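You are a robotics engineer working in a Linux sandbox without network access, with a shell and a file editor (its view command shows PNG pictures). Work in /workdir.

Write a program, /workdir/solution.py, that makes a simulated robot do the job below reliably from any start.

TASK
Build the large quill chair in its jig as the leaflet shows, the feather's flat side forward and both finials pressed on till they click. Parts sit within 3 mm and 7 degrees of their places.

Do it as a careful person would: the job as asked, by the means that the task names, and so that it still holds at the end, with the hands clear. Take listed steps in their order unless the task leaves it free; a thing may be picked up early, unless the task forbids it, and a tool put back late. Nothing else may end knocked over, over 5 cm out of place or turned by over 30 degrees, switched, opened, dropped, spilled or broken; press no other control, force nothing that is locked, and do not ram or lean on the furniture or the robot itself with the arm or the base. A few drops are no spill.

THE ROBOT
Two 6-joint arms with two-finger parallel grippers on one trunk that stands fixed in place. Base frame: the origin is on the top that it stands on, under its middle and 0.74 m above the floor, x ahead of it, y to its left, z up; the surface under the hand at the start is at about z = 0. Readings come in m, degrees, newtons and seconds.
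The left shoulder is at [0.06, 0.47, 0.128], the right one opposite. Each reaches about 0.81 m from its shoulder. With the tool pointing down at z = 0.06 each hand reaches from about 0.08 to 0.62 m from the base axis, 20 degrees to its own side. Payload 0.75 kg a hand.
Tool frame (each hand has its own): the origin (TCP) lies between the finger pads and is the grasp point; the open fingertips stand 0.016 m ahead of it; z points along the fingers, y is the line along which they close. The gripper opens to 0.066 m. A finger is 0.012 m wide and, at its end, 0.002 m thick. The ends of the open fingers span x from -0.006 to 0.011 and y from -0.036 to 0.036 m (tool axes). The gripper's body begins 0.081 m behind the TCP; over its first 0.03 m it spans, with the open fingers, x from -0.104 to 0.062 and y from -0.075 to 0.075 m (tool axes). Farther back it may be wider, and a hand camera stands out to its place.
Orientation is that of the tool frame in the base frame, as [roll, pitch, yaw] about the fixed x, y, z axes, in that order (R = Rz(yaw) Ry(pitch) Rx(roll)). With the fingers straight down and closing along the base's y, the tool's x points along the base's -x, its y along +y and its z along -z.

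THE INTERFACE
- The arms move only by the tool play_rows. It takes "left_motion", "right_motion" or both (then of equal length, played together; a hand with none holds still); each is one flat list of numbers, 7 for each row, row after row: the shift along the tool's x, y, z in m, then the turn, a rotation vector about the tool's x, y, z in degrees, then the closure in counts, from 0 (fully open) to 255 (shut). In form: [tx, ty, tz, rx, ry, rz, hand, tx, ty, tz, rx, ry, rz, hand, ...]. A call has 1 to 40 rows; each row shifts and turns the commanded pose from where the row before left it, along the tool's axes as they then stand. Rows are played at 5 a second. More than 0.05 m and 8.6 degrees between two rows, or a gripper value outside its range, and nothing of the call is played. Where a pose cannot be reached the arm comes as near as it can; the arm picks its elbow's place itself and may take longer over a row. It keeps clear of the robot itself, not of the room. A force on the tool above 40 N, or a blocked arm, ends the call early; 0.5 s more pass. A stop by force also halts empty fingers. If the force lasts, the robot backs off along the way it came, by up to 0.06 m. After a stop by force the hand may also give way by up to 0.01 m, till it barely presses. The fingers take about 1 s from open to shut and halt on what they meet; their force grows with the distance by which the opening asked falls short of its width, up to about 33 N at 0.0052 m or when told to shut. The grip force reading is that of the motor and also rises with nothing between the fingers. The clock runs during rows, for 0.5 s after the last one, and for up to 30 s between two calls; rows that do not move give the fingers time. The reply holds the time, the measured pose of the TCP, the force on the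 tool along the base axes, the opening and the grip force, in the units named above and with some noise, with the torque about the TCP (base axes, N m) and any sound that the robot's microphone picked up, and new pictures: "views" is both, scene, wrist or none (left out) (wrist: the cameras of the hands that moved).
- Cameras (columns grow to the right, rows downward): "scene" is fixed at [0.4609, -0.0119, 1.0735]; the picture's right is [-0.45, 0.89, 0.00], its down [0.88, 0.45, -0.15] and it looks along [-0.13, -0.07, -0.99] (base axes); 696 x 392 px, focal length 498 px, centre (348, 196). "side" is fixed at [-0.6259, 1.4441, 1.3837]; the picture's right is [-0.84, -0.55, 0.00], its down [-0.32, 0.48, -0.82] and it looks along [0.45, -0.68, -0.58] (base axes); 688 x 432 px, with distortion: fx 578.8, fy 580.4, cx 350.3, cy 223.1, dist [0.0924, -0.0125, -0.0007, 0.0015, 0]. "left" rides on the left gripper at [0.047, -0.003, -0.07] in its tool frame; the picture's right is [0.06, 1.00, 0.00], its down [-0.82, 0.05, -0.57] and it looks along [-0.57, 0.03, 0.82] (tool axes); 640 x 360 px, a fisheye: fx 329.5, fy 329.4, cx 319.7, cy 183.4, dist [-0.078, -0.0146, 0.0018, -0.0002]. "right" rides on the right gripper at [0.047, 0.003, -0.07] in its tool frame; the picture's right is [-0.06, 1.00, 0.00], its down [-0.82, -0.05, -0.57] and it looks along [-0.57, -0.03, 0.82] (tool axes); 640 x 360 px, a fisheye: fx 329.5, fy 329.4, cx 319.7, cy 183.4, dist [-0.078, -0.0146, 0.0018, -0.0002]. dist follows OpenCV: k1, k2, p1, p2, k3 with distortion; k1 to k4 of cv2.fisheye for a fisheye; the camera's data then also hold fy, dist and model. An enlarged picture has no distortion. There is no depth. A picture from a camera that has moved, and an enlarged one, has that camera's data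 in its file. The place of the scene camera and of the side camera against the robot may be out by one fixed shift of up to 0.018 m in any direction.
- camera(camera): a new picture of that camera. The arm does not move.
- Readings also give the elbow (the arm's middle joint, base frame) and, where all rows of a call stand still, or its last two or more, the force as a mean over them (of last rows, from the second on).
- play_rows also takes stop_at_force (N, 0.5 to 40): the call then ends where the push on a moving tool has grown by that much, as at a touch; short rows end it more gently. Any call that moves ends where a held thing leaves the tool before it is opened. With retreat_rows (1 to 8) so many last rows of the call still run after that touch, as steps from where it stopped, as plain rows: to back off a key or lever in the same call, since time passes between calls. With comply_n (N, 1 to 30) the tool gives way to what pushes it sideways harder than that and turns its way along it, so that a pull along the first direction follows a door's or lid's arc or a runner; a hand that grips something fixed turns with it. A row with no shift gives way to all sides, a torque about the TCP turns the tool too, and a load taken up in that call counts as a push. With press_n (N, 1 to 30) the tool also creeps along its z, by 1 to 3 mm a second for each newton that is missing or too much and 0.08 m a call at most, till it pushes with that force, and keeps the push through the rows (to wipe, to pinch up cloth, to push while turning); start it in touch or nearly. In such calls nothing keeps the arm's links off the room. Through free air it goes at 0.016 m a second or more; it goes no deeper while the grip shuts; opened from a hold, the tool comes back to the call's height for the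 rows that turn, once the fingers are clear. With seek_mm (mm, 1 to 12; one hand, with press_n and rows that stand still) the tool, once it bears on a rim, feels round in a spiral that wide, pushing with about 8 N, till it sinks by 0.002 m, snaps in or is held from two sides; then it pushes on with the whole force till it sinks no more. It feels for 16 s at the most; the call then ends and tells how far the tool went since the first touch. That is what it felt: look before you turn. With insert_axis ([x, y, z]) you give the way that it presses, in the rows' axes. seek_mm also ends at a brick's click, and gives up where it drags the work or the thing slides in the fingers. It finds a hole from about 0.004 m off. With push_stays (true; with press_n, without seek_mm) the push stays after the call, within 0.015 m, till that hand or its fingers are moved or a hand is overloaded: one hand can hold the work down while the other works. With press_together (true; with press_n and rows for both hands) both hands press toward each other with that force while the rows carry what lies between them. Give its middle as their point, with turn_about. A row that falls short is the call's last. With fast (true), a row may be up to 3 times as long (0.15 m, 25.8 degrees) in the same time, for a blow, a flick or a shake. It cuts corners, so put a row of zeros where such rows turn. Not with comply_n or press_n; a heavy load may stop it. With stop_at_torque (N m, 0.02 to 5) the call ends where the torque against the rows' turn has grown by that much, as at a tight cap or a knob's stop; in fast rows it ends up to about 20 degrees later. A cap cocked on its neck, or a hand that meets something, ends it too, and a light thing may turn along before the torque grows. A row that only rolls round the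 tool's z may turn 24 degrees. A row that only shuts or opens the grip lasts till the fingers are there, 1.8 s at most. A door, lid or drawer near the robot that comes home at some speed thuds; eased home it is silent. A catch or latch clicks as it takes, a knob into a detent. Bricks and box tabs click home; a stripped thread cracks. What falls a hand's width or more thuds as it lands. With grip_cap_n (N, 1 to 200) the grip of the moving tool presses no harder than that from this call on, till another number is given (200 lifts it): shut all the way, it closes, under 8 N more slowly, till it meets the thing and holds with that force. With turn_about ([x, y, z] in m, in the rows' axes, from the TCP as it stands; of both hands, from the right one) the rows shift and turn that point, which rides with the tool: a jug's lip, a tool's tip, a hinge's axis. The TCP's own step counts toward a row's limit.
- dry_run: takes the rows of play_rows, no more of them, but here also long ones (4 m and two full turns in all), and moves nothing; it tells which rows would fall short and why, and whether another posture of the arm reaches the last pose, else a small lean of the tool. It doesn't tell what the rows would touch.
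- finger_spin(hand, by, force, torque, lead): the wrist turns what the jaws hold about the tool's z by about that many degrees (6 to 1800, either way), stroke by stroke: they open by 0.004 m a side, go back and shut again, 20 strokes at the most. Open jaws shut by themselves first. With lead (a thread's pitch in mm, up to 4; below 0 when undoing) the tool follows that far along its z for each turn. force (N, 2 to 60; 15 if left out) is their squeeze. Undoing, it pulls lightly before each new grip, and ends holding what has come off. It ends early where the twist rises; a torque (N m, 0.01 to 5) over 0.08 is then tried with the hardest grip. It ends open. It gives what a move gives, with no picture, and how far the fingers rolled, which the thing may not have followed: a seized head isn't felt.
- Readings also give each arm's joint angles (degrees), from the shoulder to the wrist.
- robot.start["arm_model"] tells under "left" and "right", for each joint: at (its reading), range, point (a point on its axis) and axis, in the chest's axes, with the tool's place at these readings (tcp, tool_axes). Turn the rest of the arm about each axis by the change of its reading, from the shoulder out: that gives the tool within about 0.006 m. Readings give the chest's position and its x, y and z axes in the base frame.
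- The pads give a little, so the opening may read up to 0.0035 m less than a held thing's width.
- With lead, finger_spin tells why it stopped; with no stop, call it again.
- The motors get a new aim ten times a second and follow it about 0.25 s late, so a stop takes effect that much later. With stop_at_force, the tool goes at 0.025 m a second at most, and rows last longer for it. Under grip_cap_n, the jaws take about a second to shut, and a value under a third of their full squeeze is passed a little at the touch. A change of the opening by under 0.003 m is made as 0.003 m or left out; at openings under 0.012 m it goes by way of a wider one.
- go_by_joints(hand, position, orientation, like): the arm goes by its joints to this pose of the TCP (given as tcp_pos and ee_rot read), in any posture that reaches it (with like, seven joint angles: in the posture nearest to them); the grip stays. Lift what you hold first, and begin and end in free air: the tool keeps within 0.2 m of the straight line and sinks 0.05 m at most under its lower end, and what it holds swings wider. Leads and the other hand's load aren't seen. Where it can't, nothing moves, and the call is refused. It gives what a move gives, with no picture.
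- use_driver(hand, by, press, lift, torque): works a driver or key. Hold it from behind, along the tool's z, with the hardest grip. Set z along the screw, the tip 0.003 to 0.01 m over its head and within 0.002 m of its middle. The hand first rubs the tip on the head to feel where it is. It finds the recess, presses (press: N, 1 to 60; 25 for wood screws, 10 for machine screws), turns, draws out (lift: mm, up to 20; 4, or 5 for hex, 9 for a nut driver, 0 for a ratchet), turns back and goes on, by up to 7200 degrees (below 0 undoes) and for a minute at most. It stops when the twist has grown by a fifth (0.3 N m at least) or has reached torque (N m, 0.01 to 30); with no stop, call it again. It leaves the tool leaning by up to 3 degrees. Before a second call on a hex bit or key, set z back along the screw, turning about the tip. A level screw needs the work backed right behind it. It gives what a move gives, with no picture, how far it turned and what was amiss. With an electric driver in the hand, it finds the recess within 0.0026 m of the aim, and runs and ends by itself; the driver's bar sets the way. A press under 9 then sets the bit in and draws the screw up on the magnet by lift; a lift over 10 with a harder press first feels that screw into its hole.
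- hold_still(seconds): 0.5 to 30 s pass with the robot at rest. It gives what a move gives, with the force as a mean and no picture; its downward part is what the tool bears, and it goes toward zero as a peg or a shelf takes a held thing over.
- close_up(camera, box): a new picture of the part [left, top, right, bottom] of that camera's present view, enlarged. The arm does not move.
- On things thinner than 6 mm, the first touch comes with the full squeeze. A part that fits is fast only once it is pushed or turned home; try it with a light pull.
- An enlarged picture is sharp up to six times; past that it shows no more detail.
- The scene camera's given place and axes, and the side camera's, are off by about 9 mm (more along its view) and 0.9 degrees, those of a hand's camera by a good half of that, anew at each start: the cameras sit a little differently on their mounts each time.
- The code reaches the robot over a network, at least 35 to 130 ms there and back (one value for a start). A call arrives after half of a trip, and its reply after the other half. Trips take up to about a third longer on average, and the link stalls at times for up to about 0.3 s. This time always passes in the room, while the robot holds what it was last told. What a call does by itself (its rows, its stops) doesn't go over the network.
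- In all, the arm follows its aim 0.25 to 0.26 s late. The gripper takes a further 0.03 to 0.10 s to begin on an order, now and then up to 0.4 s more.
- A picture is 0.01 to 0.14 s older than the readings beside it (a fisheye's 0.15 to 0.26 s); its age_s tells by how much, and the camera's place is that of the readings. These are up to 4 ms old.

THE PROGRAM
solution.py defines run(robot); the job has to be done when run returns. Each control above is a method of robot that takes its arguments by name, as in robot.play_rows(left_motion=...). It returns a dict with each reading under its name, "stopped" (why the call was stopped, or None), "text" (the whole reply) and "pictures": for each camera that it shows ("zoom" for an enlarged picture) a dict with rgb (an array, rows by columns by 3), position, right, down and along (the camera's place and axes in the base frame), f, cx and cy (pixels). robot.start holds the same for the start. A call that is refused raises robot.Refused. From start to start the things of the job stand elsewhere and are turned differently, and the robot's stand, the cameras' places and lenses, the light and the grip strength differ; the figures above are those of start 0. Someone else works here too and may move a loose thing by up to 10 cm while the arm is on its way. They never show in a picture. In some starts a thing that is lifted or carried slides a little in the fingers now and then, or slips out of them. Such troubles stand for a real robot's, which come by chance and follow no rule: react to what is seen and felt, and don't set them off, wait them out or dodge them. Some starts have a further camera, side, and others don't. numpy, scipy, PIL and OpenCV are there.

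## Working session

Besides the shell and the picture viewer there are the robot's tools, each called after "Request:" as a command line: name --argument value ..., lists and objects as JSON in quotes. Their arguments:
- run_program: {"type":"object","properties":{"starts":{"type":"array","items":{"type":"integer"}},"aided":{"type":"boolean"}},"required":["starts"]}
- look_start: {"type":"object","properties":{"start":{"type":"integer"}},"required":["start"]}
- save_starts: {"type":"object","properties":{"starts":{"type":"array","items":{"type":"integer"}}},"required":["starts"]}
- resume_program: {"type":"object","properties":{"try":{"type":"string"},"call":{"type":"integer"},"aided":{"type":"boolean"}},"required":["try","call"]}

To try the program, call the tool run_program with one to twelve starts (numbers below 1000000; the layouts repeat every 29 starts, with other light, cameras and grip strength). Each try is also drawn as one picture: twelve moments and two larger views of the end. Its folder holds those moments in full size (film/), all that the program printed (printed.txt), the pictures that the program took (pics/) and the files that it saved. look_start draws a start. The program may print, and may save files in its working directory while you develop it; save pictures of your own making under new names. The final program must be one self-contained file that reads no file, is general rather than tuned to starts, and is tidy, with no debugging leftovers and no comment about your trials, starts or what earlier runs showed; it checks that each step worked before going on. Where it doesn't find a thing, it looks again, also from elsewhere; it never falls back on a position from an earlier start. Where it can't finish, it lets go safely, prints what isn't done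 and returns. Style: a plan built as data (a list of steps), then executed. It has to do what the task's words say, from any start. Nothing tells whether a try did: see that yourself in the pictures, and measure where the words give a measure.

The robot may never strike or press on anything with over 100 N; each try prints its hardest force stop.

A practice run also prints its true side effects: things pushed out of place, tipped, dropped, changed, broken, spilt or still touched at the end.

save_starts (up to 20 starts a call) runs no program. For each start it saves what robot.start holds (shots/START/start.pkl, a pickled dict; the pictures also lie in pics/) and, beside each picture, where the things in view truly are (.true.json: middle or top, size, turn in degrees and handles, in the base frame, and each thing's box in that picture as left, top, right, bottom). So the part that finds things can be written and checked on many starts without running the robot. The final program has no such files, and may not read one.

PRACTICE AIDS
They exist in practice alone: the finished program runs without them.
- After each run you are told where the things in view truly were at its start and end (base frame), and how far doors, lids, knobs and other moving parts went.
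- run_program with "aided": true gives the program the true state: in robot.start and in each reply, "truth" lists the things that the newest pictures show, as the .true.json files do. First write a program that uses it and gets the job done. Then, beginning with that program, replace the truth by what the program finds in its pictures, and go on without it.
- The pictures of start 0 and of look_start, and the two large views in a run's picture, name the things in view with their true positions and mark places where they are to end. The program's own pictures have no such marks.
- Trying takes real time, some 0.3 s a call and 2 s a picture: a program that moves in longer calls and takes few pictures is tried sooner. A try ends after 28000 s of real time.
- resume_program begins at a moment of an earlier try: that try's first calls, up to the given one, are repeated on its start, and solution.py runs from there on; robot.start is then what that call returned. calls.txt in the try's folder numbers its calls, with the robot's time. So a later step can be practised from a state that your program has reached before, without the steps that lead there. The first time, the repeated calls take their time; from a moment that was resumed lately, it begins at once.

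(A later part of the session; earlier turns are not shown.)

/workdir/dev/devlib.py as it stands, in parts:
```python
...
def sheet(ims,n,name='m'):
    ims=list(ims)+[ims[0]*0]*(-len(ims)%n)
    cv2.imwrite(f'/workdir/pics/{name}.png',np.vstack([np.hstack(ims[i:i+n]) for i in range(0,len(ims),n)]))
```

```bash
cd /workdir/dev; cat p1_geom.py p3_see.py
```

```text
import cv2
import numpy as np
from scipy.spatial.transform import Rotation

DEG = np.pi / 180
X, Y, Z = np.eye(3)


# ---------------------------------------------------------------- poses (millimetres, radians)

def rot(axis, angle):
    x, y, z = axis
    k = np.array([[0, -z, y], [z, 0, -x], [-y, x, 0]])
    return np.eye(3) + np.sin(angle) * k + (1 - np.cos(angle)) * k @ k


def pose(p=(0, 0, 0), r=np.eye(3)):
    t = np.eye(4)
    t[:3, :3], t[:3, 3] = r, p
    return t


def flat(x, y, z, yaw=0.0):
    return pose((x, y, z), rot(Z, yaw))


def inv(t):
    return pose(-t[:3, :3].T @ t[:3, 3], t[:3, :3].T)


def apply(t, points):
    return np.asarray(points, float) @ t[:3, :3].T + t[:3, 3]


def turn_of(r):
    return Rotation.from_matrix(r).as_rotvec()


def from_twist(v):
    return pose(v[:3], Rotation.from_rotvec(v[3:]).as_matrix())


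def to_twist(t):
    return np.r_[t[:3, 3], turn_of(t[:3, :3])]


def unit(v):
    v = np.asarray(v, float)
    return v / np.maximum(np.linalg.norm(v, axis=-1, keepdims=True), 1e-9)


def norm(v):
    return float(np.linalg.norm(v))


def yaw_of(t):
    return np.arctan2(t[1, 0], t[0, 0])


def lean_of(t):
    return np.arccos(np.clip(t[2, 2], -1, 1))


def wrap(angle, period=2 * np.pi):
    return (angle + period / 2) % period - period / 2


def spread(shift, turn):
    """A diagonal covariance of a pose from deviations in mm and degrees."""
    return np.diag(np.r_[np.ones(3) * shift, np.ones(3) * turn * DEG] ** 2)


# ---------------------------------------------------------------- shapes

class Shape:
    """The edges by which a thing is seen and the solids by which it hides or blocks others."""

    SKIN = 0.25

    def __init__(self, step=0.6):
        self.step = step
        self.samples = np.zeros((0, 13))
        self.boxes, self.rods, self.balls = [], [], []

    def _add(self, points, tangents, ridge=0, mouth=(0, 0, 0, 0, 0, 0)):
        extra = np.tile(np.r_[ridge, mouth], (len(points), 1))
        self.samples = np.vstack([self.samples, np.hstack([points, tangents, extra])])

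    def line(self, a, b, ridge=0):
        a, b = np.array(a, float), np.array(b, float)
        n = max(2, int(norm(b - a) / self.step + 0.37))
        s = (np.arange(n)[:, None] + 0.5) / n
        self._add(a + s * (b - a), np.tile((b - a) / n, (n, 1)), ridge)

    def circle(self, centre, radius, **more):
        n = int(2 * np.pi * radius / self.step + 0.37)
        a = np.arange(n) * 2 * np.pi / n
        out = np.c_[np.cos(a), np.sin(a), 0 * a]
        self._add(np.array(centre) + radius * out, np.cross(Z, out) * 2 * np.pi * radius / n, **more)

    def hole(self, x, y, z, rim, bore, side=1):
        """A countersunk hole in a face at height z that looks up (side 1) or down (side -1)."""
        self.circle((x, y, z), rim)
        self.circle((x, y, z - side * (rim - bore)), bore, mouth=(x, y, z, rim, side, 0))

    def frame(self, lo, hi):
        ends = np.array([lo, hi], float)
        for k in range(3):
            for i in (0, 1):
                for j in (0, 1):
                    a = np.zeros(3)
                    a[(k + 1) % 3], a[(k + 2) % 3] = ends[i, (k + 1) % 3], ends[j, (k + 2) % 3]
                    self.line(a + np.eye(3)[k] * lo[k], a + np.eye(3)[k] * hi[k])

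    def box(self, lo, hi, edges=True):
        self.boxes.append(np.array([lo, hi], float))
        if edges:
            self.frame(lo, hi)

    def rod(self, a, b, radius, edges=True):
        self.rods.append((np.array(a, float), np.array(b, float), radius, edges))

    def drum(self, z0, z1, radius, rims=(0, 1), at=(0, 0)):
        self.rod((*at, z0), (*at, z1), radius)
        for k in rims:
            self.circle((*at, (z0, z1)[k]), radius)

    def outline(self, eye):
        """Edge points, their spacing vectors, line widths, and where their sight lines begin."""
        s = self.samples
        p, start, ok = s[:, :3], s[:, :3].copy(), np.ones(len(s), bool)
        sunk = s[:, 10] > 0
        if sunk.any():
            m, ray = s[sunk], eye - p[sunk]
            k = (m[:, 9] - m[:, 2]) / (ray[:, 2] + 1e-9)
            start[sunk] = m[:, :3] + ray * k[:, None]
            ok[sunk] = (k > 0) & (np.linalg.norm(start[sunk] - m[:, 7:10], axis=1) < m[:, 10] - 0.2)
        parts = [(p, s[:, 3:6])]
        for a, b, radius, edges in self.rods:
            if edges:
                axis = unit(b - a)
                to = eye - a - axis * ((eye - a) @ axis)
                c = min(radius / max(norm(to), 1e-6), 1.0)
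                n = max(2, int(norm(b - a) / self.step + 0.37))
                along = a + (np.arange(n)[:, None] + 0.5) / n * (b - a)
                for side in (1, -1):
                    out = unit(to) * c + side * np.sqrt(1 - c * c) * np.cross(axis, unit(to))
                    parts.append((along + radius * out, np.tile((b - a) / n, (n, 1))))
        for centre, radius in self.balls:
            to = unit(eye - centre)
            c = min(radius / norm(eye - centre), 1.0)
            u = unit(np.cross(to, (0.3, 0.5, 0.81)))
            a = np.arange(72)[:, None] * 5 * DEG
            out = np.cos(a) * u + np.sin(a) * np.cross(to, u)
            parts.append((centre + radius * (to * c + np.sqrt(1 - c * c) * out),
                          np.cross(to, out) * radius * 5 * DEG))
        p, t = np.vstack([q[0] for q in parts]), np.vstack([q[1] for q in parts])
        more = len(p) - len(s)
        return (p, t, np.r_[s[:, 6], np.zeros(more)], np.vstack([start, p[len(s):]]),
                np.r_[ok, np.ones(more, bool)])

    def hides(self, points, eye, skin=SKIN):
        """Which of the sight lines from the points to the eye pass through a solid."""
        d = eye - points
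        hit = np.zeros(len(points), bool)
        for lo, hi in self.boxes:
            t0, t1 = (lo + skin - points) / (d + 1e-12), (hi - skin - points) / (d + 1e-12)
            hit |= np.maximum(np.minimum(t0, t1).max(1), 0) < np.minimum(np.maximum(t0, t1).min(1), 1)
        for a, b, radius, _ in self.rods:
            axis = unit(b - a)
            h, dh = (points - a) @ axis, d @ axis + 1e-12
            o, e = points - a - h[:, None] * axis, d - dh[:, None] * axis
            ee, oe = (e * e).sum(1) + 1e-12, (o * e).sum(1)
            root = np.sqrt(np.maximum(oe * oe - ee * ((o * o).sum(1) - (radius - skin) ** 2), 0))
            t0, t1 = (skin - h) / dh, (norm(b - a) - skin - h) / dh
            hit |= (np.maximum(np.maximum((-oe - root) / ee, np.minimum(t0, t1)), 0)
                    < np.minimum(np.minimum((-oe + root) / ee, np.maximum(t0, t1)), 1))
        for centre, radius in self.balls:
            k = np.clip(((centre - points) * d).sum(1) / (d * d).sum(1), 0, 1)
            hit |= np.linalg.norm(points + k[:, None] * d - centre, axis=1) < radius - skin
        return hit

    def gap(self, points):
        """The distance of each point from the nearest solid, negative inside."""
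        best = np.full(len(points), 1e3)
        for lo, hi in self.boxes:
            q = np.abs(points - (lo + hi) / 2) - (hi - lo) / 2
            best = np.minimum(best, np.linalg.norm(np.maximum(q, 0), axis=1) + np.minimum(q.max(1), 0))
        for a, b, radius, _ in self.rods:
            axis = unit(b - a)
            o = points - (a + b) / 2
            h = o @ axis
            q = np.c_[np.linalg.norm(o - h[:, None] * axis, axis=1) - radius, np.abs(h) - norm(b - a) / 2]
            best = np.minimum(best, np.linalg.norm(np.maximum(q, 0), axis=1) + np.minimum(q.max(1), 0))
        for centre, radius in self.balls:
            best = np.minimum(best, np.linalg.norm(points - centre, axis=1) - radius)
        return best
# ---------------------------------------------------------------- seeing

class Body:
    """A thing with its believed pose: in the mat's frame, or in the camera's while it rides along."""

    def __init__(self, name, shape, place, cov=None, rides=False):
        self.name, self.shape, self.pose, self.cov, self.rides = name, shape, place, cov, rides
        self.seen, self.share = 0, 0.0


def sample(image, points):
    p = np.asarray(points, np.float32)
    rows = p.reshape(len(p), -1, 2)
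    out = [cv2.remap(image, rows[i:i + 30000, :, 0], rows[i:i + 30000, :, 1], cv2.INTER_LINEAR,
                     borderMode=cv2.BORDER_REPLICATE) for i in range(0, len(rows), 30000)]
    return np.concatenate(out).reshape(p.shape[:-1] + image.shape[2:])


class View:
    """An undistorted picture, its gradients, and the believed pose of its camera."""

    def __init__(self, picture, place=None, cov=None):
        self.f, self.centre = picture["f"], np.array([picture["cx"], picture["cy"]]) - HALF_PIXEL
        self.rgb = np.asarray(picture["rgb"], np.float32)
        self.size = np.array(self.rgb.shape[1::-1])
        self.given = pose(np.array(picture["position"]) * 1000,
                          from_axes(picture["right"], picture["down"], picture["along"]))
        self.pose, self.cov = place, cov
        self.smooth = cv2.GaussianBlur(self.rgb, (0, 0), 1.0)
        r, g, b = cv2.split(self.smooth)
        mixed = cv2.merge([(r + g + b) / 3, 1.2 * (r - g), 0.5 * (g - b)])
        self.grey = np.ascontiguousarray(mixed[..., 0])
        self.gx, self.gy = (cv2.Sobel(mixed, cv2.CV_32F, i, 1 - i, scale=1 / 8) for i in (1, 0))
        self.noise = float(np.percentile(np.sqrt((self.gx ** 2 + self.gy ** 2).sum(2)), 35)) + 0.05
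        self.blocked = np.zeros(self.rgb.shape[:2], np.uint8)
        self.maps = {}

    def project(self, points):
        return points[..., :2] / np.maximum(points[..., 2:], 1.0) * self.f + self.centre

    def inside(self, uv, border=4):
        return ((uv > border) & (uv < self.size - 1 - border)).all(-1)

    def relative(self, body):
        return body.pose if body.rides else inv(self.pose) @ body.pose

    def edges(self, body, others, spacing=6.0):
        """The body's visible edge points (own frame) with their directions and line widths."""
        to_cam = self.relative(body)
        p, t, ridge, start, ok = body.shape.outline(inv(to_cam)[:3, 3])
        c = apply(to_cam, p)
        uv = self.project(c)
        length = np.linalg.norm(self.project(apply(to_cam, p + t)) - uv, axis=1)
        run = np.floor(np.cumsum(np.minimum(length, spacing) / (spacing * (1 + ridge))))
        ok = ok & (c[:, 2] > 15) & self.inside(uv) & (np.diff(run, prepend=0) > 0)
        keep = np.flatnonzero(ok)
        if not body.name.endswith("finger"):
            keep = keep[self.blocked[uv[keep, 1].astype(int), uv[keep, 0].astype(int)] == 0]
        for other in others:
            if len(keep):
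                back = inv(self.relative(other))
                skin = Shape.SKIN if other is body or not body.name == "mat" else -0.5
                keep = keep[~other.shape.hides(apply(back @ to_cam, start[keep]), back[:3, 3], skin)]
        return p[keep], t[keep], ridge[keep], keep

    def response(self, uv, normal, width, reach):
        """How much the picture looks like an edge (or a thin pale line) along each normal."""
        steps = np.arange(-reach - 1, reach + 2)
        along = np.c_[-normal[:, 1], normal[:, 0]]
        line = uv[:, None] + steps[:, None] * normal[:, None]
        out = np.zeros(line.shape[:2])
        k = width == 0
        if k.any():
            gx, gy = (sum(sample(g, line[k] + s * along[k, None]) for s in (-2, 0, 2)) / 3
                      for g in (self.gx, self.gy))
            nx, ny = normal[k, 0, None, None], normal[k, 1, None, None]
            out[k] = (np.linalg.norm(gx * nx + gy * ny, axis=2)
                      - 0.7 * np.linalg.norm(gy * nx - gx * ny, axis=2))
        k = ~k
        if k.any():
            side = (width[k, None] * normal[k])[:, None]
            a, mid, b = (sum(sample(self.grey, line[k] + o * side + s * along[k, None])
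                             for s in (-6, -3, 0, 3, 6)) / 5 for o in (-1, 0, 1))
            out[k] = 0.9 * (mid - (a + b) / 2 - 0.4 * np.abs(a - b))
        return np.maximum(out, 0)

    def match(self, body, marks, reach):
        """For each edge point: its normal, the nearest good edge in the picture, and its weight."""
        p, t, ridge = marks[:3]
        to_cam = self.relative(body)
        c = apply(to_cam, p)
        uv = self.project(c)
        along = unit(self.project(apply(to_cam, p + 0.2 * t)) - uv)
        normal = np.c_[along[:, 1], -along[:, 0]]
        width = np.where(ridge > 0, np.maximum(2.5, 1.3 * self.f / np.maximum(c[:, 2], 15)), 0)
        g = self.response(uv, normal, width, reach)
        mid = g[:, 1:-1]
        floor = 1.5 * self.noise + 0.006 * sample(self.grey, uv[:, None])
        strength = mid ** 2 / (mid ** 2 + (1.5 * floor) ** 2) * (mid > 0.7 * floor)
        steps = np.arange(-reach, reach + 1)
        score = strength * (mid / (mid.max(1, keepdims=True) + 1e-6)) ** 0.3
        score = score * ((mid >= g[:, :-2]) & (mid > g[:, 2:])) * np.exp(-(steps / (reach + 0.5)) ** 2)
        best, rows = score.argmax(1), np.arange(len(p))
        a, b, c = g[rows, best], g[rows, best + 1], g[rows, best + 2]
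        shift = steps[best] + np.clip(0.5 * (a - c) / np.minimum(a - 2 * b + c, -1e-6), -0.5, 0.5)
        return normal, uv + shift[:, None] * normal, strength[rows, best] * (score[rows, best] > 0)

    def slopes(self, body, p, normal, found):
        """Each point's distance from its edge, and how that changes with the camera and the body."""
        to_cam = self.relative(body)
        c = apply(to_cam, p)
        z = np.maximum(c[:, 2:], 15)
        g = np.c_[normal, -(normal * c[:, :2] / z).sum(1)] * self.f / z
        own = g @ to_cam[:3, :3]
        miss = ((found - self.project(c)) * normal).sum(1)
        return miss, -np.c_[g, np.cross(c, g)] * (not body.rides), np.c_[own, np.cross(p, own)]


def fit(view, bodies, used, free, reaches=(9, 6, 4, 2)):
    """Move the camera and the free bodies, within their beliefs, till the used ones' edges lie on the picture's."""
    items = [view] + list(free)
    priors = [(item.pose.copy(), np.linalg.inv(item.cov)) for item in items]
    n = 6 * len(items)
    for reach in reaches:
        pairs = []
        for body in used:
            marks = view.edges(body, bodies)
            body.seen, body.share = len(marks[0]), 0.0
            if body.seen:
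                pairs.append((body, marks[0], *view.match(body, marks, reach)))
        for _ in range(4):
            h, g = np.zeros((n, n)), np.zeros(n)
            for k, (item, (start, info)) in enumerate(zip(items, priors)):
                span = slice(6 * k, 6 * k + 6)
                h[span, span] = info
                g[span] = -info @ to_twist(inv(start) @ item.pose)
            for body, p, normal, found, strength in pairs:
                miss, by_camera, by_body = view.slopes(body, p, normal, found)
                j = np.zeros((len(p), n))
                j[:, :6] = by_camera
                if body in free:
                    k = items.index(body)
                    j[:, 6 * k:6 * k + 6] = by_body
                w = strength / (1 + (miss / (0.45 * reach)) ** 2) ** 2 / (1.2 + 0.1 * reach) ** 2
                h += j.T @ (j * w[:, None])
                g += j.T @ (w * miss)
                body.share = float(np.mean((strength > 0.3) & (np.abs(miss) < 1.5)))
            step = np.linalg.solve(h, g)
            for k, item in enumerate(items):
                item.pose = item.pose @ from_twist(step[6 * k:6 * k + 6])
    cov = np.linalg.inv(h)
    for k, item in enumerate(items):
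        item.cov = cov[6 * k:6 * k + 6, 6 * k:6 * k + 6]


def edge_maps(view, blur):
    """Per edge direction, how much more of such an edge lies near each pixel than is usual around it."""
    if blur not in view.maps:
        floor = 2.5 * view.noise + 0.012 * view.grey
        disc = cv2.getStructuringElement(cv2.MORPH_ELLIPSE, (2 * blur + 1,) * 2)
        maps = []
        for a in np.arange(8) * np.pi / 8:
            c, s = np.float32(np.cos(a)), np.float32(np.sin(a))
            g = np.maximum(np.sqrt(((c * view.gx + s * view.gy) ** 2).sum(2))
                           - 1.2 * np.sqrt(((c * view.gy - s * view.gx) ** 2).sum(2)), 0)
            g = cv2.GaussianBlur(cv2.dilate(g / (g + 2 * floor), disc), (0, 0), 0.5 * blur + 0.3)
            maps.append(np.pad(g - 0.7 * cv2.blur(g, (10 * blur + 11,) * 2), 1))
        view.maps[blur] = np.array(maps)
    return view.maps[blur]


def rate(view, p, t, places, blur, masked=True):
    """The mean edge evidence for the points p with directions t at each of many poses in the camera's frame."""
    maps, scores = edge_maps(view, blur), []
    for i in range(0, len(places), 2000):
        m = places[i:i + 2000].astype(np.float32)
        c = p.astype(np.float32) @ m[:, :3, :3].transpose(0, 2, 1) + m[:, None, :3, 3]
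        d = t.astype(np.float32) @ m[:, :3, :3].transpose(0, 2, 1)
        z = np.maximum(c[..., 2], 1)
        x, y = c[..., 0] / z, c[..., 1] / z
        turn = np.arctan2(d[..., 0] - x * d[..., 2], y * d[..., 2] - d[..., 1])
        u, v = (np.clip(k * view.f + o + 1.5, 0, n + 1).astype(int) for k, o, n in zip((x, y), view.centre, view.size))
        value = maps[np.rint(turn * 8 / np.pi).astype(int) % 8, v, u]
        if masked:
            value = value * (np.pad(view.blocked, 1)[v, u] == 0)
        scores.append(value.mean(1))
    return np.concatenate(scores)


def grid(*axes):
    return np.stack(np.meshgrid(*axes, indexing="ij"), -1).reshape(-1, len(axes))


def from_twists(v):
    t = np.tile(np.eye(4), (len(v), 1, 1))
    t[:, :3, :3], t[:, :3, 3] = Rotation.from_rotvec(v[:, 3:]).as_matrix(), v[:, :3]
    return t


def peaks(scores, where, apart, count):
    """The best few places that differ from each other by more than apart in some coordinate."""
    scores, best = scores.copy(), []
    while len(best) < count and scores.max() > -1:
        best.append(int(scores.argmax()))
        scores[(np.abs(where - where[best[-1]]) <= apart).all(1)] = -9
    return best


def swivel(view, bodies, used, angle):
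    """Camera poses, turned by up to the angle, from which the used bodies fit the picture best."""
    p, t = [], []
    for body in used:
        a, b, ridge, _ = view.edges(body, bodies, 8)
        to_cam = view.relative(body)
        p.append(apply(to_cam, a[ridge == 0]))
        t.append(b[ridge == 0] @ to_cam[:3, :3].T)
    p, t = np.vstack(p), np.vstack(t)
    if len(p) < 20:
        return []
    thin = slice(None, None, len(p) // 300 + 1)
    step = max(angle / 11, 3 / view.f)
    side = np.arange(-angle, angle + 1e-6, step)
    turns = grid(side, side, side[::2])
    moves = from_twists(np.c_[0 * turns, turns])
    scores = rate(view, p[thin], t[thin], moves, int(np.clip(step * view.f * 0.7, 2, 8)))
    return [view.pose @ inv(moves[k]) for k in peaks(scores, turns, 3.1 * step, 3)]


def from_axes(*axes):
    u, _, vt = np.linalg.svd(np.array(axes, float).T)
    return u @ vt


HALF_PIXEL = 0.5
```

```bash
cd /workdir/dev; cat kin0.py models0.py devlib.py; cat exp1.py exp1b.py
```

```text
import numpy as np, cv2, pickle, time
from scipy.spatial.transform import Rotation as Rot
D=np.pi/180
def Rx(a): c,s=np.cos(a),np.sin(a); return np.array([[1,0,0],[0,c,-s],[0,s,c]])
def Ry(a): c,s=np.cos(a),np.sin(a); return np.array([[c,0,s],[0,1,0],[-s,0,c]])
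def Rz(a): c,s=np.cos(a),np.sin(a); return np.array([[c,-s,0],[s,c,0],[0,0,1]])
def T_(R=np.eye(3),p=(0,0,0)):
    T=np.eye(4); T[:3,:3]=R; T[:3,3]=p; return T
def inv(T): return T_(T[:3,:3].T,-T[:3,:3].T@T[:3,3])
def rotvec(R): return Rot.from_matrix(R).as_rotvec()
def expT(v): return T_(Rot.from_rotvec(v[3:]).as_matrix(),v[:3])
def logT(T): return np.r_[T[:3,3],rotvec(T[:3,:3])]
C=np.array([[0,0,1],[0,1,0],[-1,0,0.]])
SH={'left':np.array([0.06,0.47,0.128]),'right':np.array([0.06,-0.47,0.128])}
U=np.array([0.05955,0,0.3]); LF=0.3; LT=0.1997
def frames(h,q):
    R1=Rz(q[0]); R2=R1@Ry(q[1]); e=SH[h]+R2@U; R3=R2@Ry(q[2]-np.pi/2); w=e+R3[:,0]*LF
    R4=R3@Rx(q[3]); R5=R4@Ry(q[4]); R6=R5@Rx(q[5])
    ax=np.array([[0,0,1],R1[:,1],R1[:,1],R3[:,0],R4[:,1],R5[:,0]]); pts=np.array([SH[h],SH[h],e,w,w,w])
    return T_(R6@C,w+R6[:,0]*LT),ax,pts
def fk(h,q): return frames(h,q)[0]
def ik(h,T):
    w=T[:3,3]-T[:3,2]*LT-SH[h]; q0=np.arctan2(w[1],w[0]); r=np.hypot(w[0],w[1]); d=np.linalg.norm(w); L1=np.linalg.norm(U)
    if d>=L1+LF: return None
    el=np.arctan2(w[2],r); a=np.arccos((L1**2+d*d-LF**2)/(2*L1*d)); b=np.arccos((LF**2+d*d-L1**2)/(2*LF*d))
    q1=np.arctan2(U[2],U[0])-(el+a); pitch=b-el; q2=pitch-q1+np.pi/2
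    M=(Rz(q0)@Ry(pitch)).T@T[:3,:3]@C.T
    q4=np.arccos(np.clip(M[0,0],-1,1)); q3=np.arctan2(M[1,0],-M[2,0]); q5=np.arctan2(M[0,1],M[0,2])
    return np.array([q0,q1,q2,q3,q4,q5])
def sgn(h): return np.array([1,1,1,1,1,1.]) if h=='right' else np.array([-1,1,1,-1,1,-1.])
def qread(h,r): return np.array(r[h+'_joint angles'])[[0,1,3,4,5,6]]*D*sgn(h)
def Tread(h,r): return T_(Rot.from_euler('xyz',r[h+'_ee_rot'],degrees=True).as_matrix(),r[h+'_tcp_pos'])
def tool(p,az=0,tilt=0,spin=0):
    return T_(Rz(az*D)@Ry(-tilt*D)@np.diag([-1,1,-1.])@Rz(spin*D),p)
P=dict(lr_x0=80,lr_x1=110,lr_y0=134,lr_y1=323,lr_z=28,pr_x0=90,pr_x1=120,pr_y0=-290,pr_y1=-136,pr_z=24,
 bw=4.5,bz=18,sb_y0=260,sb_y1=332,sb_x0=-66,sb_x1=46,tb_y0=143,tb_y1=187,tb_x0=-60,tb_x1=40,rb_y0=-190,rb_y1=-150,rb_x0=-48,rb_x1=38,
 mat_x=160,mat_y=400,gx=0,gy=0,grid=50,
 hx=27,hy=32,j_rim=6.2,j_bore=5,j_x=55,j_y=60,j_z=26,
 l_r=4.5,l_c=7,l_c0=32,l_c1=35.5,l_sh=78,l_t=3,l_top=87,l_tip=2.2,
 p_r=4.5,p_c=6.8,p_a0=11,p_a1=14,p_b0=26,p_b1=29,p_sh=114,p_t=3,p_top=133,p_tip=2.2,
 s_R=9,s_rim=6.5,s_bore=5.2,s_bar=3.5,s_h=9,
 e_x0=-38,e_x1=54,e_y=48,e_h=10,e_ox0=-21,e_ox1=21,e_oy=21,e_rim=4.5,e_bore=3.4,px=44,py=37,
 b_x=8,b_y=46,b_h=9,b_rim=6.3,b_bore=5.1,b_mrim=4.3,b_mbore=3.3,
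 c_x=6.5,c_y=46,c_h=12,c_rim=4.4,c_bore=3.4,c_ax=4.5,c_ay=26,c_top=21,
 d_w=26,d_z0=7,d_h=18,d_pw=20.5,d_r=3,
 f_r=7,f_h=9.5,f_R=7.5,f_zc=12.5,f_bore=3.3,
 t_r=4.5,t_z0=11,t_z1=25)
class O: pass
def build(P):
    p=O(); p.__dict__.update(P); S={}
    s=S['board']=Shape(2.0)
    s.box((-p.mat_x,-p.mat_y,0),(p.mat_x,p.mat_y,10),False)
    c=[(-p.mat_x,-p.mat_y,10),(p.mat_x,-p.mat_y,10),(p.mat_x,p.mat_y,10),(-p.mat_x,p.mat_y,10)]
    for i in range(4): s.line(c[i],c[i-1])
    for i in range(-3,4): s.line((p.grid*i+p.gx,-395,10),(p.grid*i+p.gx,395,10),1)
    for i in range(-7,8): s.line((-155,p.grid*i+p.gy,10),(155,p.grid*i+p.gy,10),1)
    s.box((p.lr_x0,p.lr_y0,10),(p.lr_x1,p.lr_y1,p.lr_z)); s.box((p.pr_x0,p.pr_y0,10),(p.pr_x1,p.pr_y1,p.pr_z))
    for k in('sb','tb','rb'):
        for y in (P[k+'_y0'],P[k+'_y1']): s.box((P[k+'_x0'],y-p.bw,10),(P[k+'_x1'],y+p.bw,p.bz))
    H=[(a*p.hx,b*p.hy) for a in(1,-1) for b in(1,-1)]
    s=S['jig']=Shape(1.0); s.box((-p.j_x,-p.j_y,0),(p.j_x,p.j_y,p.j_z))
    for x,y in H: s.hole(x,y,p.j_z,p.j_rim,p.j_bore)
    s=S['leg']=Shape(); s.drum(0,p.l_c0,p.l_r,(0,)); s.drum(p.l_c0,p.l_c1,p.l_c); s.drum(p.l_c1,p.l_sh,p.l_r,(1,)); s.drum(p.l_sh,p.l_top-1,p.l_t,()); s.circle((0,0,p.l_top),p.l_tip)
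    s=S['post']=Shape(); s.drum(0,p.p_a0,p.p_t,(0,)); s.drum(p.p_a0,p.p_a1,p.p_c); s.drum(p.p_a1,p.p_b0,p.p_r,()); s.drum(p.p_b0,p.p_b1,p.p_c); s.drum(p.p_b1,p.p_sh,p.p_r,(1,)); s.drum(p.p_sh,p.p_top-1,p.p_t,()); s.circle((0,0,p.p_top),p.p_tip)
    s=S['stretcher']=Shape()
    for x,y in H: s.drum(0,p.s_h,p.s_R,at=(x,y)); s.hole(x,y,p.s_h,p.s_rim,p.s_bore)
    for a in(1,-1): s.rod((a*p.hx,-p.hy+8,p.s_h/2),(a*p.hx,p.hy-8,p.s_h/2),p.s_bar); s.rod((-p.hx+8,a*p.hy,p.s_h/2),(p.hx-8,a*p.hy,p.s_h/2),p.s_bar)
    s=S['seat']=Shape(0.8); s.frame((p.e_x0,-p.e_y,0),(p.e_x1,p.e_y,p.e_h)); s.frame((p.e_ox0,-p.e_oy,0),(p.e_ox1,p.e_oy,p.e_h))
    s.box((p.e_x0,-p.e_y,0),(p.e_ox0,p.e_y,p.e_h),False); s.box((p.e_ox1,-p.e_y,0),(p.e_x1,p.e_y,p.e_h),False); s.box((p.e_x0,-p.e_y,0),(p.e_x1,-p.e_oy,p.e_h),False); s.box((p.e_x0,p.e_oy,0),(p.e_x1,p.e_y,p.e_h),False)
    for x,y in H+[(p.px,p.py),(p.px,-p.py)]: s.hole(x,y,p.e_h,p.e_rim,p.e_bore)
    s=S['rail']=Shape(); s.box((-p.b_x,-p.b_y,0),(p.b_x,p.b_y,p.b_h)); s.hole(0,0,p.b_h,p.b_mrim,p.b_mbore)
    for a in(1,-1): s.hole(0,a*p.py,p.b_h,p.b_rim,p.b_bore)
    s=S['crest']=Shape(); s.box((-p.c_x,-p.c_y,0),(p.c_x,p.c_y,p.c_h)); s.box((-p.c_ax,-p.c_ay,p.c_h-1),(p.c_ax,p.c_ay,p.c_h+4),False); s.box((-p.c_ax,-p.c_ay*.65,p.c_h-1),(p.c_ax,p.c_ay*.65,p.c_top-1),False)
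    for a in(1,-1): s.hole(0,a*p.py,p.c_h,p.c_rim,p.c_bore)
    s=S['pad']=Shape(1.0); s.box((-p.d_pw,-p.d_pw,0),(p.d_pw,p.d_pw,p.d_z0+1))
    w=p.d_w-p.d_r; za,zb=p.d_z0+p.d_r,p.d_h-p.d_r
    s.box((-p.d_w,-w,za),(p.d_w,w,zb),False); s.box((-w,-p.d_w,za),(w,p.d_w,zb),False); s.box((-w,-w,p.d_z0),(w,w,p.d_h),False)
    K=[(w,w),(-w,w),(-w,-w),(w,-w)]
    for i in range(4):
        for z in(za,zb): s.rod((*K[i],z),(*K[i-1],z),p.d_r)
        s.rod((*K[i],za),(*K[i],zb),p.d_r)
    s=S['finial']=Shape(0.4); s.drum(0,p.f_h,p.f_r); s.circle((0,0,0),p.f_bore); s.balls.append((np.array([0,0,p.f_zc]),p.f_R))
    s=S['feather']=Shape(0.4); s.drum(p.t_z0,p.t_z1,p.t_r,(0,)); s.box((-0.6,-13,38),(0.6,13,80),False)
    return S

def world(S,truth,y0):
    B=[Body('mat',S['board'],np.eye(4),spread(1e-3,1e-3))]
    nm={'weighted chair jig':'jig','swan quill leg':'leg','quill stretcher frame':'stretcher','maple seat frame':'seat','long quill post':'post','maple back rail':'rail','feather splat':'feather','arched crest rail':'crest','drop-in seat pad':'pad','brass finial':'finial'}
    for t in truth:
        if t['name'] not in nm: continue
        n=nm[t['name']]; c=np.array(t['centre'])*1000-[360,y0*1000,0]; yaw=(t['yaw']+90)*DEG
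        T=flat(c[0],c[1],t['foot_top_z'][0]*1000,yaw); cov=spread(.3,.2)
        if n=='seat': T=flat(c[0],c[1],c[2]-5,yaw)@pose((-8,0,0)); cov=spread(2,(5,5,1))
        if n=='finial': T=flat(*c,t['yaw']*DEG)@pose(r=rot(X,86*DEG))@pose((0,0,-10)); cov=spread(2,10)
        if n in('leg','post','feather'): cov=spread(.3,.5)
        B.append(Body(n,S[n],T,cov))
    return B
import json,glob,pickle,os,sys
exec(open('/workdir/dev/p1_geom.py').read()); exec(open('/workdir/dev/p3_see.py').read())
np.set_printoptions(precision=2,suppress=True,linewidth=200)
def loadpic(f):
    c=json.load(open(f[:-3]+'json')); c['rgb']=cv2.imread(f)[...,::-1].copy(); return c
def draw(v,bodies,scale=1,gain=None):
    im=v.rgb[...,::-1]; im=np.clip(im*(gain or 200/np.percentile(im,98)),0,255).astype(np.uint8)
    im=np.ascontiguousarray(cv2.resize(im,None,fx=scale,fy=scale,interpolation=cv2.INTER_CUBIC))
    for b in bodies:
        m=v.edges(b,bodies,5)
        if not len(m[0]): continue
        n,fd,w=v.match(b,m,3); uv=v.project(apply(v.relative(b),m[0])); d=np.abs(((fd-uv)*n).sum(1))
        for p,ww,dd in zip(uv,w,d):
            cv2.circle(im,tuple(int(x) for x in ((p+.5)*scale-.5)*16),int(10*scale**.5),(0,255,0) if ww>.3 and dd<1.2 else (0,0,255),-1,cv2.LINE_AA,4)
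    return im[::-1,::-1]
def sheet(ims,n,name='m'):
    ims=list(ims)+[ims[0]*0]*(-len(ims)%n)
    cv2.imwrite(f'/workdir/pics/{name}.png',np.vstack([np.hstack(ims[i:i+n]) for i in range(0,len(ims),n)]))
class Log:
    def __init__(s,robot): s.r=robot; s.log=[]; s.last=robot.start; s.cmd={}; s.grip={'left':0,'right':0}
    def call(s,name,tag=None,**k):
        r=getattr(s.r,name)(**k)
        e={a:b for a,b in r.items() if a not in('pictures','text')}
        e['pics']={c:{a:b for a,b in p.items() if a!='rgb'} for c,p in r.get('pictures',{}).items()}
        e.update(call=name,n=len(s.log)+1,tag=tag,cmd={h:T.copy() for h,T in s.cmd.items()}); s.log.append(e)
        if 't' in r: s.last=r
        if r.get('stopped'): print('STOP',tag,r['stopped'])
        return r
    def jump(s,h,T):
        s.cmd[h]=T.copy()
        return s.call('go_by_joints',hand=h,position=list(T[:3,3]),orientation=list(Rot.from_matrix(T[:3,:3]).as_euler('xyz',degrees=True)))
    def rows(s,h,Ts,tag=None,**k):
        m=[]
        for T in Ts:
            v=logT(inv(s.cmd[h])@T); m+=list(v[:3])+list(v[3:]/D)+[s.grip[h]]; s.cmd[h]=T.copy()
        return s.call('play_rows',tag,**{h+'_motion':[float(x) for x in m]},**k)
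    def moveq(s,h,q,still=0,tag=None,**k):
        q0=ik(h,s.cmd[h]); n=1
        while True:
            Ts=[fk(h,q0+(q-q0)*i/n) for i in range(n+1)]
            V=np.array([logT(inv(a)@b) for a,b in zip(Ts,Ts[1:])])
            if np.linalg.norm(V[:,:3],axis=1).max()<0.04 and np.linalg.norm(V[:,3:],axis=1).max()<8*D: break
            n+=1
        return s.rows(h,Ts[1:]+[Ts[-1]]*still,tag,**k)
    def save(s): pickle.dump(s.log,open('log.pkl','wb'))
def run(robot):
    L=Log(robot); rng=np.random.default_rng(1); y0=-0.08
    L.jump('left',tool([0.25,0.42,0.22],-10,0)); L.jump('right',tool([0.25,-0.45,0.22],10,0))
    h='left'
    B=tool([0.33,-0.08,0.15],-60,35); q=ik(h,B); L.moveq(h,q,5,'go')
    up=lambda T,z:T_(p=[0,0,z])@T
    for i in range(4): L.rows(h,[up(B,0.02)]*2+[up(B,0.01)]+[B]*5,'rep')
    for i in range(14):
        B2=T_(p=[0.0004*i,0,0])@B
        L.rows(h,[up(B2,0.02)]*2+[up(B2,0.01)]+[B2]*5,'dx')
    for i in range(14):
        B2=T_(p=[0,0,-0.0004*i])@B
        L.rows(h,[up(B2,0.02)]*2+[up(B2,0.01)]+[B2]*5,'dz')
    for i in range(16):
        L.rows(h,[T_(p=[0.0004*i,0,0])@B2]*5,'cx')
    B=L.cmd[h]
    for i in range(12):
        L.rows(h,[B@T_(Rz(0.1*i*D))]*5,'roll')
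    L.save()
```

```bash
cd /workdir/dev; cat cal1.py cal2.py an1.py an2.py; cat ../tab.py; head -c 2500 ../tab.txt; cat ../shots/0/pics/000_scene.true.json | head -c 1800; ls ../runs/006_start11/pics | head -80 | tr '\n' ' '
```

```text
from devlib import *
exec(open('models0.py').read())
sys.path.insert(0,'..'); os.chdir('..'); from tab import truth; os.chdir('dev')
import time
S=build(P); out={}
for st in (0,29,3):
    os.chdir('..'); tr=truth(st); os.chdir('dev')
    L=pickle.load(open(f'../runs/008_start{st}/log.pkl','rb'))
    E=[e for e in L if e['call']=='close_up']; ims=[]
    for e,f in zip(E,sorted(glob.glob(f'../runs/008_start{st}/pics/*zoom.png'))): e['file']=f
    for h in ('right','left'):
        EE=[e for e in E if (e['n']<137)==(h=='right')]
        pics=[loadpic(e['file']) for e in EE]
        mx=np.percentile([cv2.blur(p['rgb'].max(2),(3,3)) for p in pics],85,axis=0); mask=cv2.dilate((mx<0.45*np.median(mx)).astype('uint8'),np.ones((11,11)))
        for e,p in zip(EE,pics):
            t0=time.time()
            B=world(S,tr,-0.08); v=View(p); v.blocked=mask; v.pose=pose((-360,80,0))@v.given
            used=[b for b in B if b.name not in('seat','finial','pad')]
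            best=None; start=v.pose
            for T in swivel(v,B,used,8*DEG):
                v.pose=T; v.cov=spread(12,3); fit(v,B,used,[],(12,9,6,4,3,2))
                sc=sum(b.seen*b.share for b in used)
                if best is None or sc>best[0]: best=(sc,v.pose,v.cov,sum(b.seen for b in used))
            v.pose=best[1]; d=to_twist(inv(start)@v.pose)
            if st==0: print(st,h,e['n'],e['tag'],int(best[0]),best[3],d[:3],d[3:]/DEG,np.sqrt(np.diag(best[2]))[:3],round(time.time()-t0,1))
            out[st,e['n']]=(h,v.pose,best[0]/best[3],v.given,mask,e['file'])
            ims.append(draw(v,B))
    if st==0: sheet([ims[i] for i in (0,3,12,27,30,40)],3)
pickle.dump(out,open('cal1.pkl','wb'))
from devlib import *
from scipy.optimize import least_squares
import an2,kin0
out=pickle.load(open('cal1.pkl','rb'))
def chain(h,q,dl=np.zeros(4)):
    R1=rot(Z,q[0]); R2=R1@rot(Y,q[1]); e=kin0.SH[h]*1000+R2@(np.array([59.55+dl[0],0,300+dl[1]])); R3=R2@rot(Y,q[2]-np.pi/2); w=e+R3[:,0]*(300+dl[2])
    R6=R3@rot(X,q[3])@rot(Y,q[4])@rot(X,q[5])
    return pose(w+R6[:,0]*199.7,R6@kin0.C)
for st in (0,29,3):
  L=pickle.load(open(f'../runs/008_start{st}/log.pkl','rb'))
  for h in ('right','left'):
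    K=[k for k in out if k[0]==st and out[k][0]==h]
    Dt=[]
    for k in K:
        e=[x for x in L[:k[1]] if 't' in x][-1]; Tr=kin0.Tread(h,e); Tr[:3,3]*=1000; Dt.append(inv(Tr)@out[k][3])
    M=Dt[0]@from_twist(np.mean([to_twist(inv(Dt[0])@d) for d in Dt],0))
    Q=[];Tt=[]
    for k in K:
        T=out[k][3]@inv(M); T[:3,3]/=1000; Q.append(kin0.ik(h,T)); Tt.append(pose((360,-80,0))@out[k][1])
    G=[an2.grav(h,q) for q in Q]
    print(st,h,'mount',to_twist(M))
    for name,use in (('mount',dict(m=1)),('+off',dict(m=1,o=1)),('+comp',dict(m=1,o=1,c=1)),('+base',dict(m=1,o=1,c=1,b=1)),('+gain',dict(m=1,o=1,c=1,g=1)),('+sin',dict(m=1,o=1,c=1,s=1)),('+len',dict(m=1,o=1,c=1,l=1))):
        sig=np.r_[np.r_[5,5,5,.02,.02,.02]*use.get('m',0),np.ones(6)*.05*use.get('o',0),np.array([0,.005,.005,.03,.03,.1])*use.get('c',0),np.r_[3,3,3,.01,.01,.01]*use.get('b',0),np.ones(6)*.02*use.get('g',0),np.ones(12)*.01*use.get('s',0),np.ones(4)*2*use.get('l',0)]
        def res(z):
            x=z*sig; r=[]
            for q,g,T in zip(Q,G,Tt):
                qq=q+x[6:12]+x[12:18]*g+x[24:30]*(q-Q[0])+x[30:36]*np.sin(q)+x[36:42]*np.cos(q)
                d=to_twist(inv(T)@from_twist(x[18:24])@chain(h,qq,x[42:46])@M@from_twist(x[:6])); r.append(d/np.r_[.4,.4,.4,.002,.002,.002])
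            return np.r_[np.ravel(r),z]
        s=least_squares(res,np.zeros(46),loss='soft_l1',max_nfev=15); r=s.fun[:-46].reshape(-1,6)*[.4,.4,.4,.002/DEG,.002/DEG,.002/DEG]; x=s.x*sig
        print('  ',name,np.sqrt((r**2).mean(0)),*(('m',x[:3],x[3:6]/DEG,'o',x[6:12]/DEG,'c',x[12:18]/DEG) if name=='+comp' else ()))
from kin0 import *
import sys
from scipy.optimize import least_squares
def qfine(h,r):
    q=qread(h,r); T=Tread(h,r); el=np.array(r[h+'_elbow'])
    for _ in range(2):
        F,ax,pts=frames(h,q)
        J=np.vstack([np.cross(ax,F[:3,3]-pts).T/0.00005,ax.T/(0.03*D),np.eye(6)/(0.03*D),np.c_[np.cross(ax[:2],pts[2]-pts[:2]).T,np.zeros((3,4))]/0.00005])
        e=np.r_[(T[:3,3]-F[:3,3])/0.00005,rotvec(T[:3,:3]@F[:3,:3].T)/(0.03*D),(qread(h,r)-q)/(0.03*D),(el-pts[2])/0.00005]
        q=q+np.linalg.lstsq(J,e,rcond=None)[0]
    return q
if __name__=='__main__':
  np.set_printoptions(precision=2,suppress=True,linewidth=200)
  L=pickle.load(open('../runs/008_start0/log.pkl','rb'))
  h='right'; pq=None;pc=None
  for e in L[:48]:
    if e['call']!='play_rows': continue
    q=qfine(h,e); c=ik(h,e['cmd'][h])
    if pq is not None: print(e['tag'],'c-q',(c-q)/D,'dq',(q-pq)/D, 'dc',(c-pc)/D if e['tag']=='jit' else (q/D).round())
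    pq=q;pc=c
from an1 import *
np.set_printoptions(precision=3,suppress=True,linewidth=200)
def grav(h,q):
    T,ax,pts=frames(h,q)
    ms=[(0.8,pts[1]+0.7*(pts[2]-pts[1]),2),(0.75,pts[2]+0.55*(pts[3]-pts[2]),3),(0.85,pts[3]+0.09*T[:3,2]-0.005*T[:3,0],6)]
    tau=np.zeros(6)
    for m,p,n in ms: tau[:n]+=np.einsum('ij,ij->i',ax[:n],np.cross(p-pts[:n],[0,0,-9.81*m]))
    return tau
if __name__=='__main__':
 for run in ('008_start0','008_start29','008_start3'):
  L=pickle.load(open(f'../runs/{run}/log.pkl','rb'))
  for h in ('right','left'):
    pq=None; R=[]
    for e in L:
        if e['call']!='play_rows': continue
        q=qfine(h,e); c=ik(h,e['cmd'][h])
        if pq is not None and np.abs(c-pc).max()>1e-6: R.append((e['tag'],(c-q)/D,(q-pq)/D,grav(h,q)))
        pq=q;pc=c
    E=np.array([r[1] for r in R]);DQ=np.array([r[2] for r in R]);G=np.array([r[3] for r in R]); jit=np.array([r[0]=='jit' for r in R])
    print(run,h)
    for j in range(6):
        if j in(1,2):
            out=''
            for s in(1,-1):
                k=(DQ[:,j]*s>0.15)&(np.abs(DQ[:,j])<5)
                A=np.c_[np.ones(k.sum()),G[k,j]]; x=np.linalg.lstsq(A,E[k,j],rcond=None)[0]; out+=f' dir{s} {x} mean {E[k,j].mean():.2f} tau {G[k,j].mean():.2f}+-{G[k,j].std():.2f} rms {np.std(A@x-E[k,j]):.3f}'
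            print(' ',j,out)
        else:
            k=jit&(np.abs(DQ[:,j])>0.1)
            A=np.c_[np.ones(k.sum()),np.sign(DQ[k,j]),DQ[k,j]]; x=np.linalg.lstsq(A,E[k,j],rcond=None)[0]; print(' ',j,x,f'rms {np.std(A@x-E[k,j]):.3f}')
import json,glob,sys,pickle,os
import numpy as np
def truth(s):
    out={}
    for f in glob.glob(f'shots/{s}/pics/*.true.json'):
        for t in json.load(open(f))['things']:
            out[(t['name'],tuple(t['centre']))]=t
    return list(out.values())
if __name__=='__main__':
  S=sorted(int(x) for x in os.listdir('shots'))
  names=['chair job board','weighted chair jig','swan quill leg','quill stretcher frame','maple seat frame','long quill post','maple back rail','feather splat','arched crest rail','drop-in seat pad','brass finial']
  for s in S:
    T=truth(s)
    print(s,[(t['name'],t['centre'],t['yaw']) for t in T if t['name'] in names[:2]],[os.path.basename(f)[4:-4] for f in glob.glob(f'shots/{s}/pics/*side.png')],set(t['name'] for t in T)-set(names))
  for n in names[2:]:
    print('==',n)
    for s in S:
        T=truth(s)
        b=[t for t in T if t['name']=='weighted chair jig']
        if not b: print(s,'no jig');continue
        bc=np.array(b[0]['centre']); 
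        L=[t for t in T if t['name']==n]
        print(s,' | '.join('%s y%.0f t%.0f z%s'%(np.round((np.array(t['centre'])-[bc[0],bc[1],0])*1000).astype(int),t['yaw'],t['tilt'],np.round(np.array(t['foot_top_z'])*1000).astype(int)) for t in sorted(L,key=lambda t:t['centre'][1])))
0 [('weighted chair jig', [0.325, -0.08, 0.023], -90.0), ('chair job board', [0.36, -0.08, 0.014], -90.0)] ['side'] set()
1 [('weighted chair jig', [0.325, -0.13, 0.023], -90.0), ('chair job board', [0.36, -0.13, 0.014], -90.0)] ['side'] set()
2 [('weighted chair jig', [0.325, 0.02, 0.023], -90.0), ('chair job board', [0.36, 0.02, 0.014], -90.0)] ['side'] set()
3 [('weighted chair jig', [0.325, -0.08, 0.023], -90.0), ('chair job board', [0.36, -0.08, 0.014], -90.0)] ['side'] set()
4 [('weighted chair jig', [0.325, 0.02, 0.023], -90.0), ('chair job board', [0.36, 0.02, 0.014], -90.0)] ['side'] set()
5 [('weighted chair jig', [0.325, -0.13, 0.023], -90.0), ('chair job board', [0.36, -0.13, 0.014], -90.0)] ['side'] set()
6 [('weighted chair jig', [0.325, 0.02, 0.023], -90.0), ('chair job board', [0.36, 0.02, 0.014], -90.0)] ['side'] set()
7 [('weighted chair jig', [0.325, 0.02, 0.023], -90.0), ('chair job board', [0.36, 0.02, 0.014], -90.0)] ['side'] set()
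8 [('weighted chair jig', [0.325, 0.02, 0.023], -90.0), ('chair job board', [0.36, 0.02, 0.014], -90.0)] ['side'] set()
9 [('weighted chair jig', [0.325, 0.02, 0.023], -90.0), ('chair job board', [0.36, 0.02, 0.014], -90.0)] ['side'] set()
10 [('weighted chair jig', [0.325, 0.02, 0.023], -90.0), ('chair job board', [0.36, 0.02, 0.014], -90.0)] ['side'] set()
11 [('weighted chair jig', [0.325, -0.13, 0.023], -90.0)] ['side'] {'teal t-shirt'}
12 [('weighted chair jig', [0.325, 0.02, 0.023], -90.0), ('chair job board', [0.36, 0.02, 0.014], -90.0)] ['side'] set()
13 [('weighted chair jig', [0.325, 0.02, 0.023], -90.0), ('chair job board', [0.36, 0.02, 0.014], -90.0)] ['side'] set()
14 [('weighted chair jig', [0.325, 0.02, 0.023], -90.0), ('chair job board', [0.36, 0.02, 0.014], -90.0)] ['side'] set()
15 [('weighted chair jig', [0.325, -0.13, 0.023], -90.0), ('chair job board', [0.36, -0.13, 0.014], -90.0)] ['side'] set()
16 [('weighted chair jig', [0.325, 0.02, 0.023], -90.0), ('chair job board', [0.36, 0.02, 0.014], -90.0)] ['side'] set()
17 [('weighted chair jig', [0.325, 0.02, 0.023], -90.0), ('chair job board', [0.36, 0.02, 0.014], -90.0)] ['side'] set()
18 [('weighted chair jig', [0.325, 0.02, 0.023], -90.0), ('chair job board', [0.36, 0.02, 0.014], -90.0)] ['side'] set()
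19 [('weighted chair jig', [0.325, -0.13, 0.023], -90.0)] ['side'] {'teal t-shirt'}
20 [('weighted chair jig', [0.325, 0.02, 0.023], -90.0), ('chair job board', [0.36, 0.02, 0.014], -90.0)] ['side'] set()
21 [('weighted chair jig', [0.325{"time_s": 0.0, "things": [{"name": "swan quill leg", "centre": [0.455, 0.22, 0.054], "size": [0.014, 0.014, 0.087], "yaw": -90.0, "tilt": 0, "foot_top_z": [0.01, 0.097], "box": [449, 322, 461, 330]}, {"name": "swan quill leg", "centre": [0.455, 0.172, 0.054], "size": [0.014, 0.014, 0.087], "yaw": -90.0, "tilt": 0, "foot_top_z": [0.01, 0.097], "box": [428, 310, 438, 318]}, {"name": "swan quill leg", "centre": [0.455, 0.124, 0.054], "size": [0.014, 0.014, 0.087], "yaw": -90.0, "tilt": 0, "foot_top_z": [0.01, 0.097], "box": [407, 299, 416, 307]}, {"name": "swan quill leg", "centre": [0.455, 0.076, 0.054], "size": [0.014, 0.014, 0.087], "yaw": -90.0, "tilt": 0, "foot_top_z": [0.01, 0.097], "box": [385, 288, 393, 295]}, {"name": "quill stretcher frame", "centre": [0.35, 0.085, 0.023], "size": [0.082, 0.072, 0.009], "yaw": -90.0, "tilt": 0, "foot_top_z": [0.018, 0.027], "box": [390, 231, 439, 271]}, {"name": "maple seat frame", "centre": [0.339, 0.265, 0.022], "size": [0.096, 0.092, 0.01], "yaw": -117.0, "tilt": 7, "foot_top_z": [0.009, 0.035], "box": [464, 251, 526, 316]}, {"name": "long quill post", "centre": [0.465, -0.236, 0.08], "size": [0.014, 0.014, 0.133], "yaw": -90.0, "tilt": 0, "foot_top_z": [0.013, 0.146], "box": [238, 218, 255, 229]}, {"name": "long quill post", "centre": [0.465, -0.348, 0.08], "size": [0.014, 0.014, 0.133], "yaw": -90.0, "tilt": 0, "foot_top_z": [0.013, 0.146], "box": [185, 191, 209, 204]}, {"name": "maple back rail", "centre": [0.38, -0.25, 0.023], "size": [0.092, 0.016, 0.009], "yaw": -90.0, "tilt": 0, "foot_top_z":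 [0.018, 0.027], "box": [245, 173, 287, 200]}, {"name": "feather splat", "centre": [0.465, -0.289, 0.055], "size": [0.029, 0.01, 0.083], "yaw": -90.0, "tilt": 0, "foot_top_z": [0.013, 0.096], "box": [219, 208, 231, 216]}, {"name": 000_left.json 000_left.png 000_right.json 000_right.png 000_scene.json 000_scene.png 000_side.json 000_side.png 003_right.json 003_right.png 004_zoom.json 004_zoom.png 005_zoom.json 005_zoom.png 006_zoom.json 006_zoom.png 010_right.json 010_right.png 011_zoom.json 011_zoom.png 012_zoom.json 012_zoom.png 013_zoom.json 013_zoom.png 016_right.json 016_right.png 017_zoom.json 017_zoom.png 018_right.json 018_right.png 019_zoom.json 019_zoom.png 023_right.json 023_right.png 024_zoom.json 024_zoom.png 027_right.json 027_right.png 028_zoom.json 028_zoom.png 032_right.json 032_right.png 033_zoom.json 033_zoom.png 039_right.json 039_right.png 040_zoom.json 040_zoom.png 044_right.json 044_right.png 045_zoom.json 045_zoom.png 053_left.json 053_left.png 054_zoom.json 054_zoom.png 058_left.json 058_left.png 059_zoom.json 059_zoom.png 062_left.json 062_left.png 063_zoom.json 063_zoom.png 
```

View /workdir/start0/pics/000_scene.png

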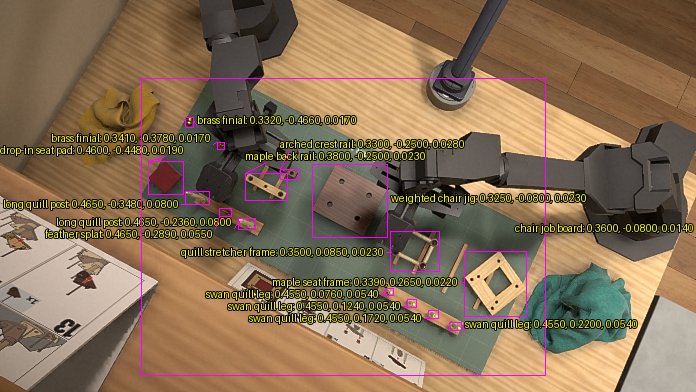

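View /workdir/start0/pics/000_side.png

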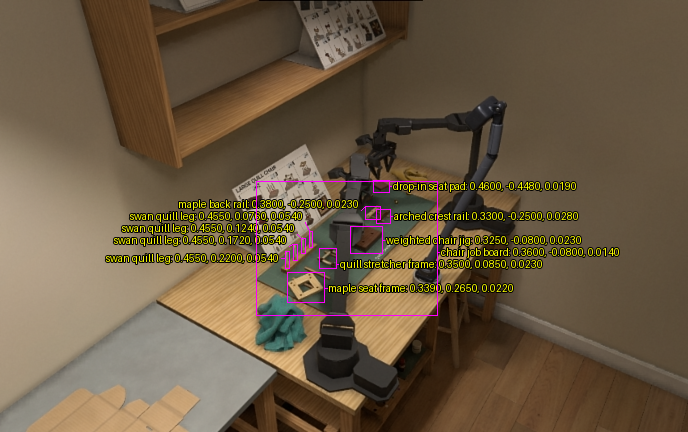

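```bash
cd /workdir/dev; python -c "
from devlib import *
fs=sorted(glob.glob('../runs/006_start11/pics/*zoom.png'))
ims=[]
for f in fs:
    im=cv2.imread(f)[::-1,::-1]; im=cv2.resize(im,(400,400),interpolation=cv2.INTER_AREA); im=np.clip(im*(220/np.percentile(im,98)),0,255).astype('uint8'); cv2.putText(im,os.path.basename(f)[:3],(5,20),0,.7,(0,255,255),2); ims.append(im)
print(len(ims)); sheet(ims,4)
"
```

```text
16
```

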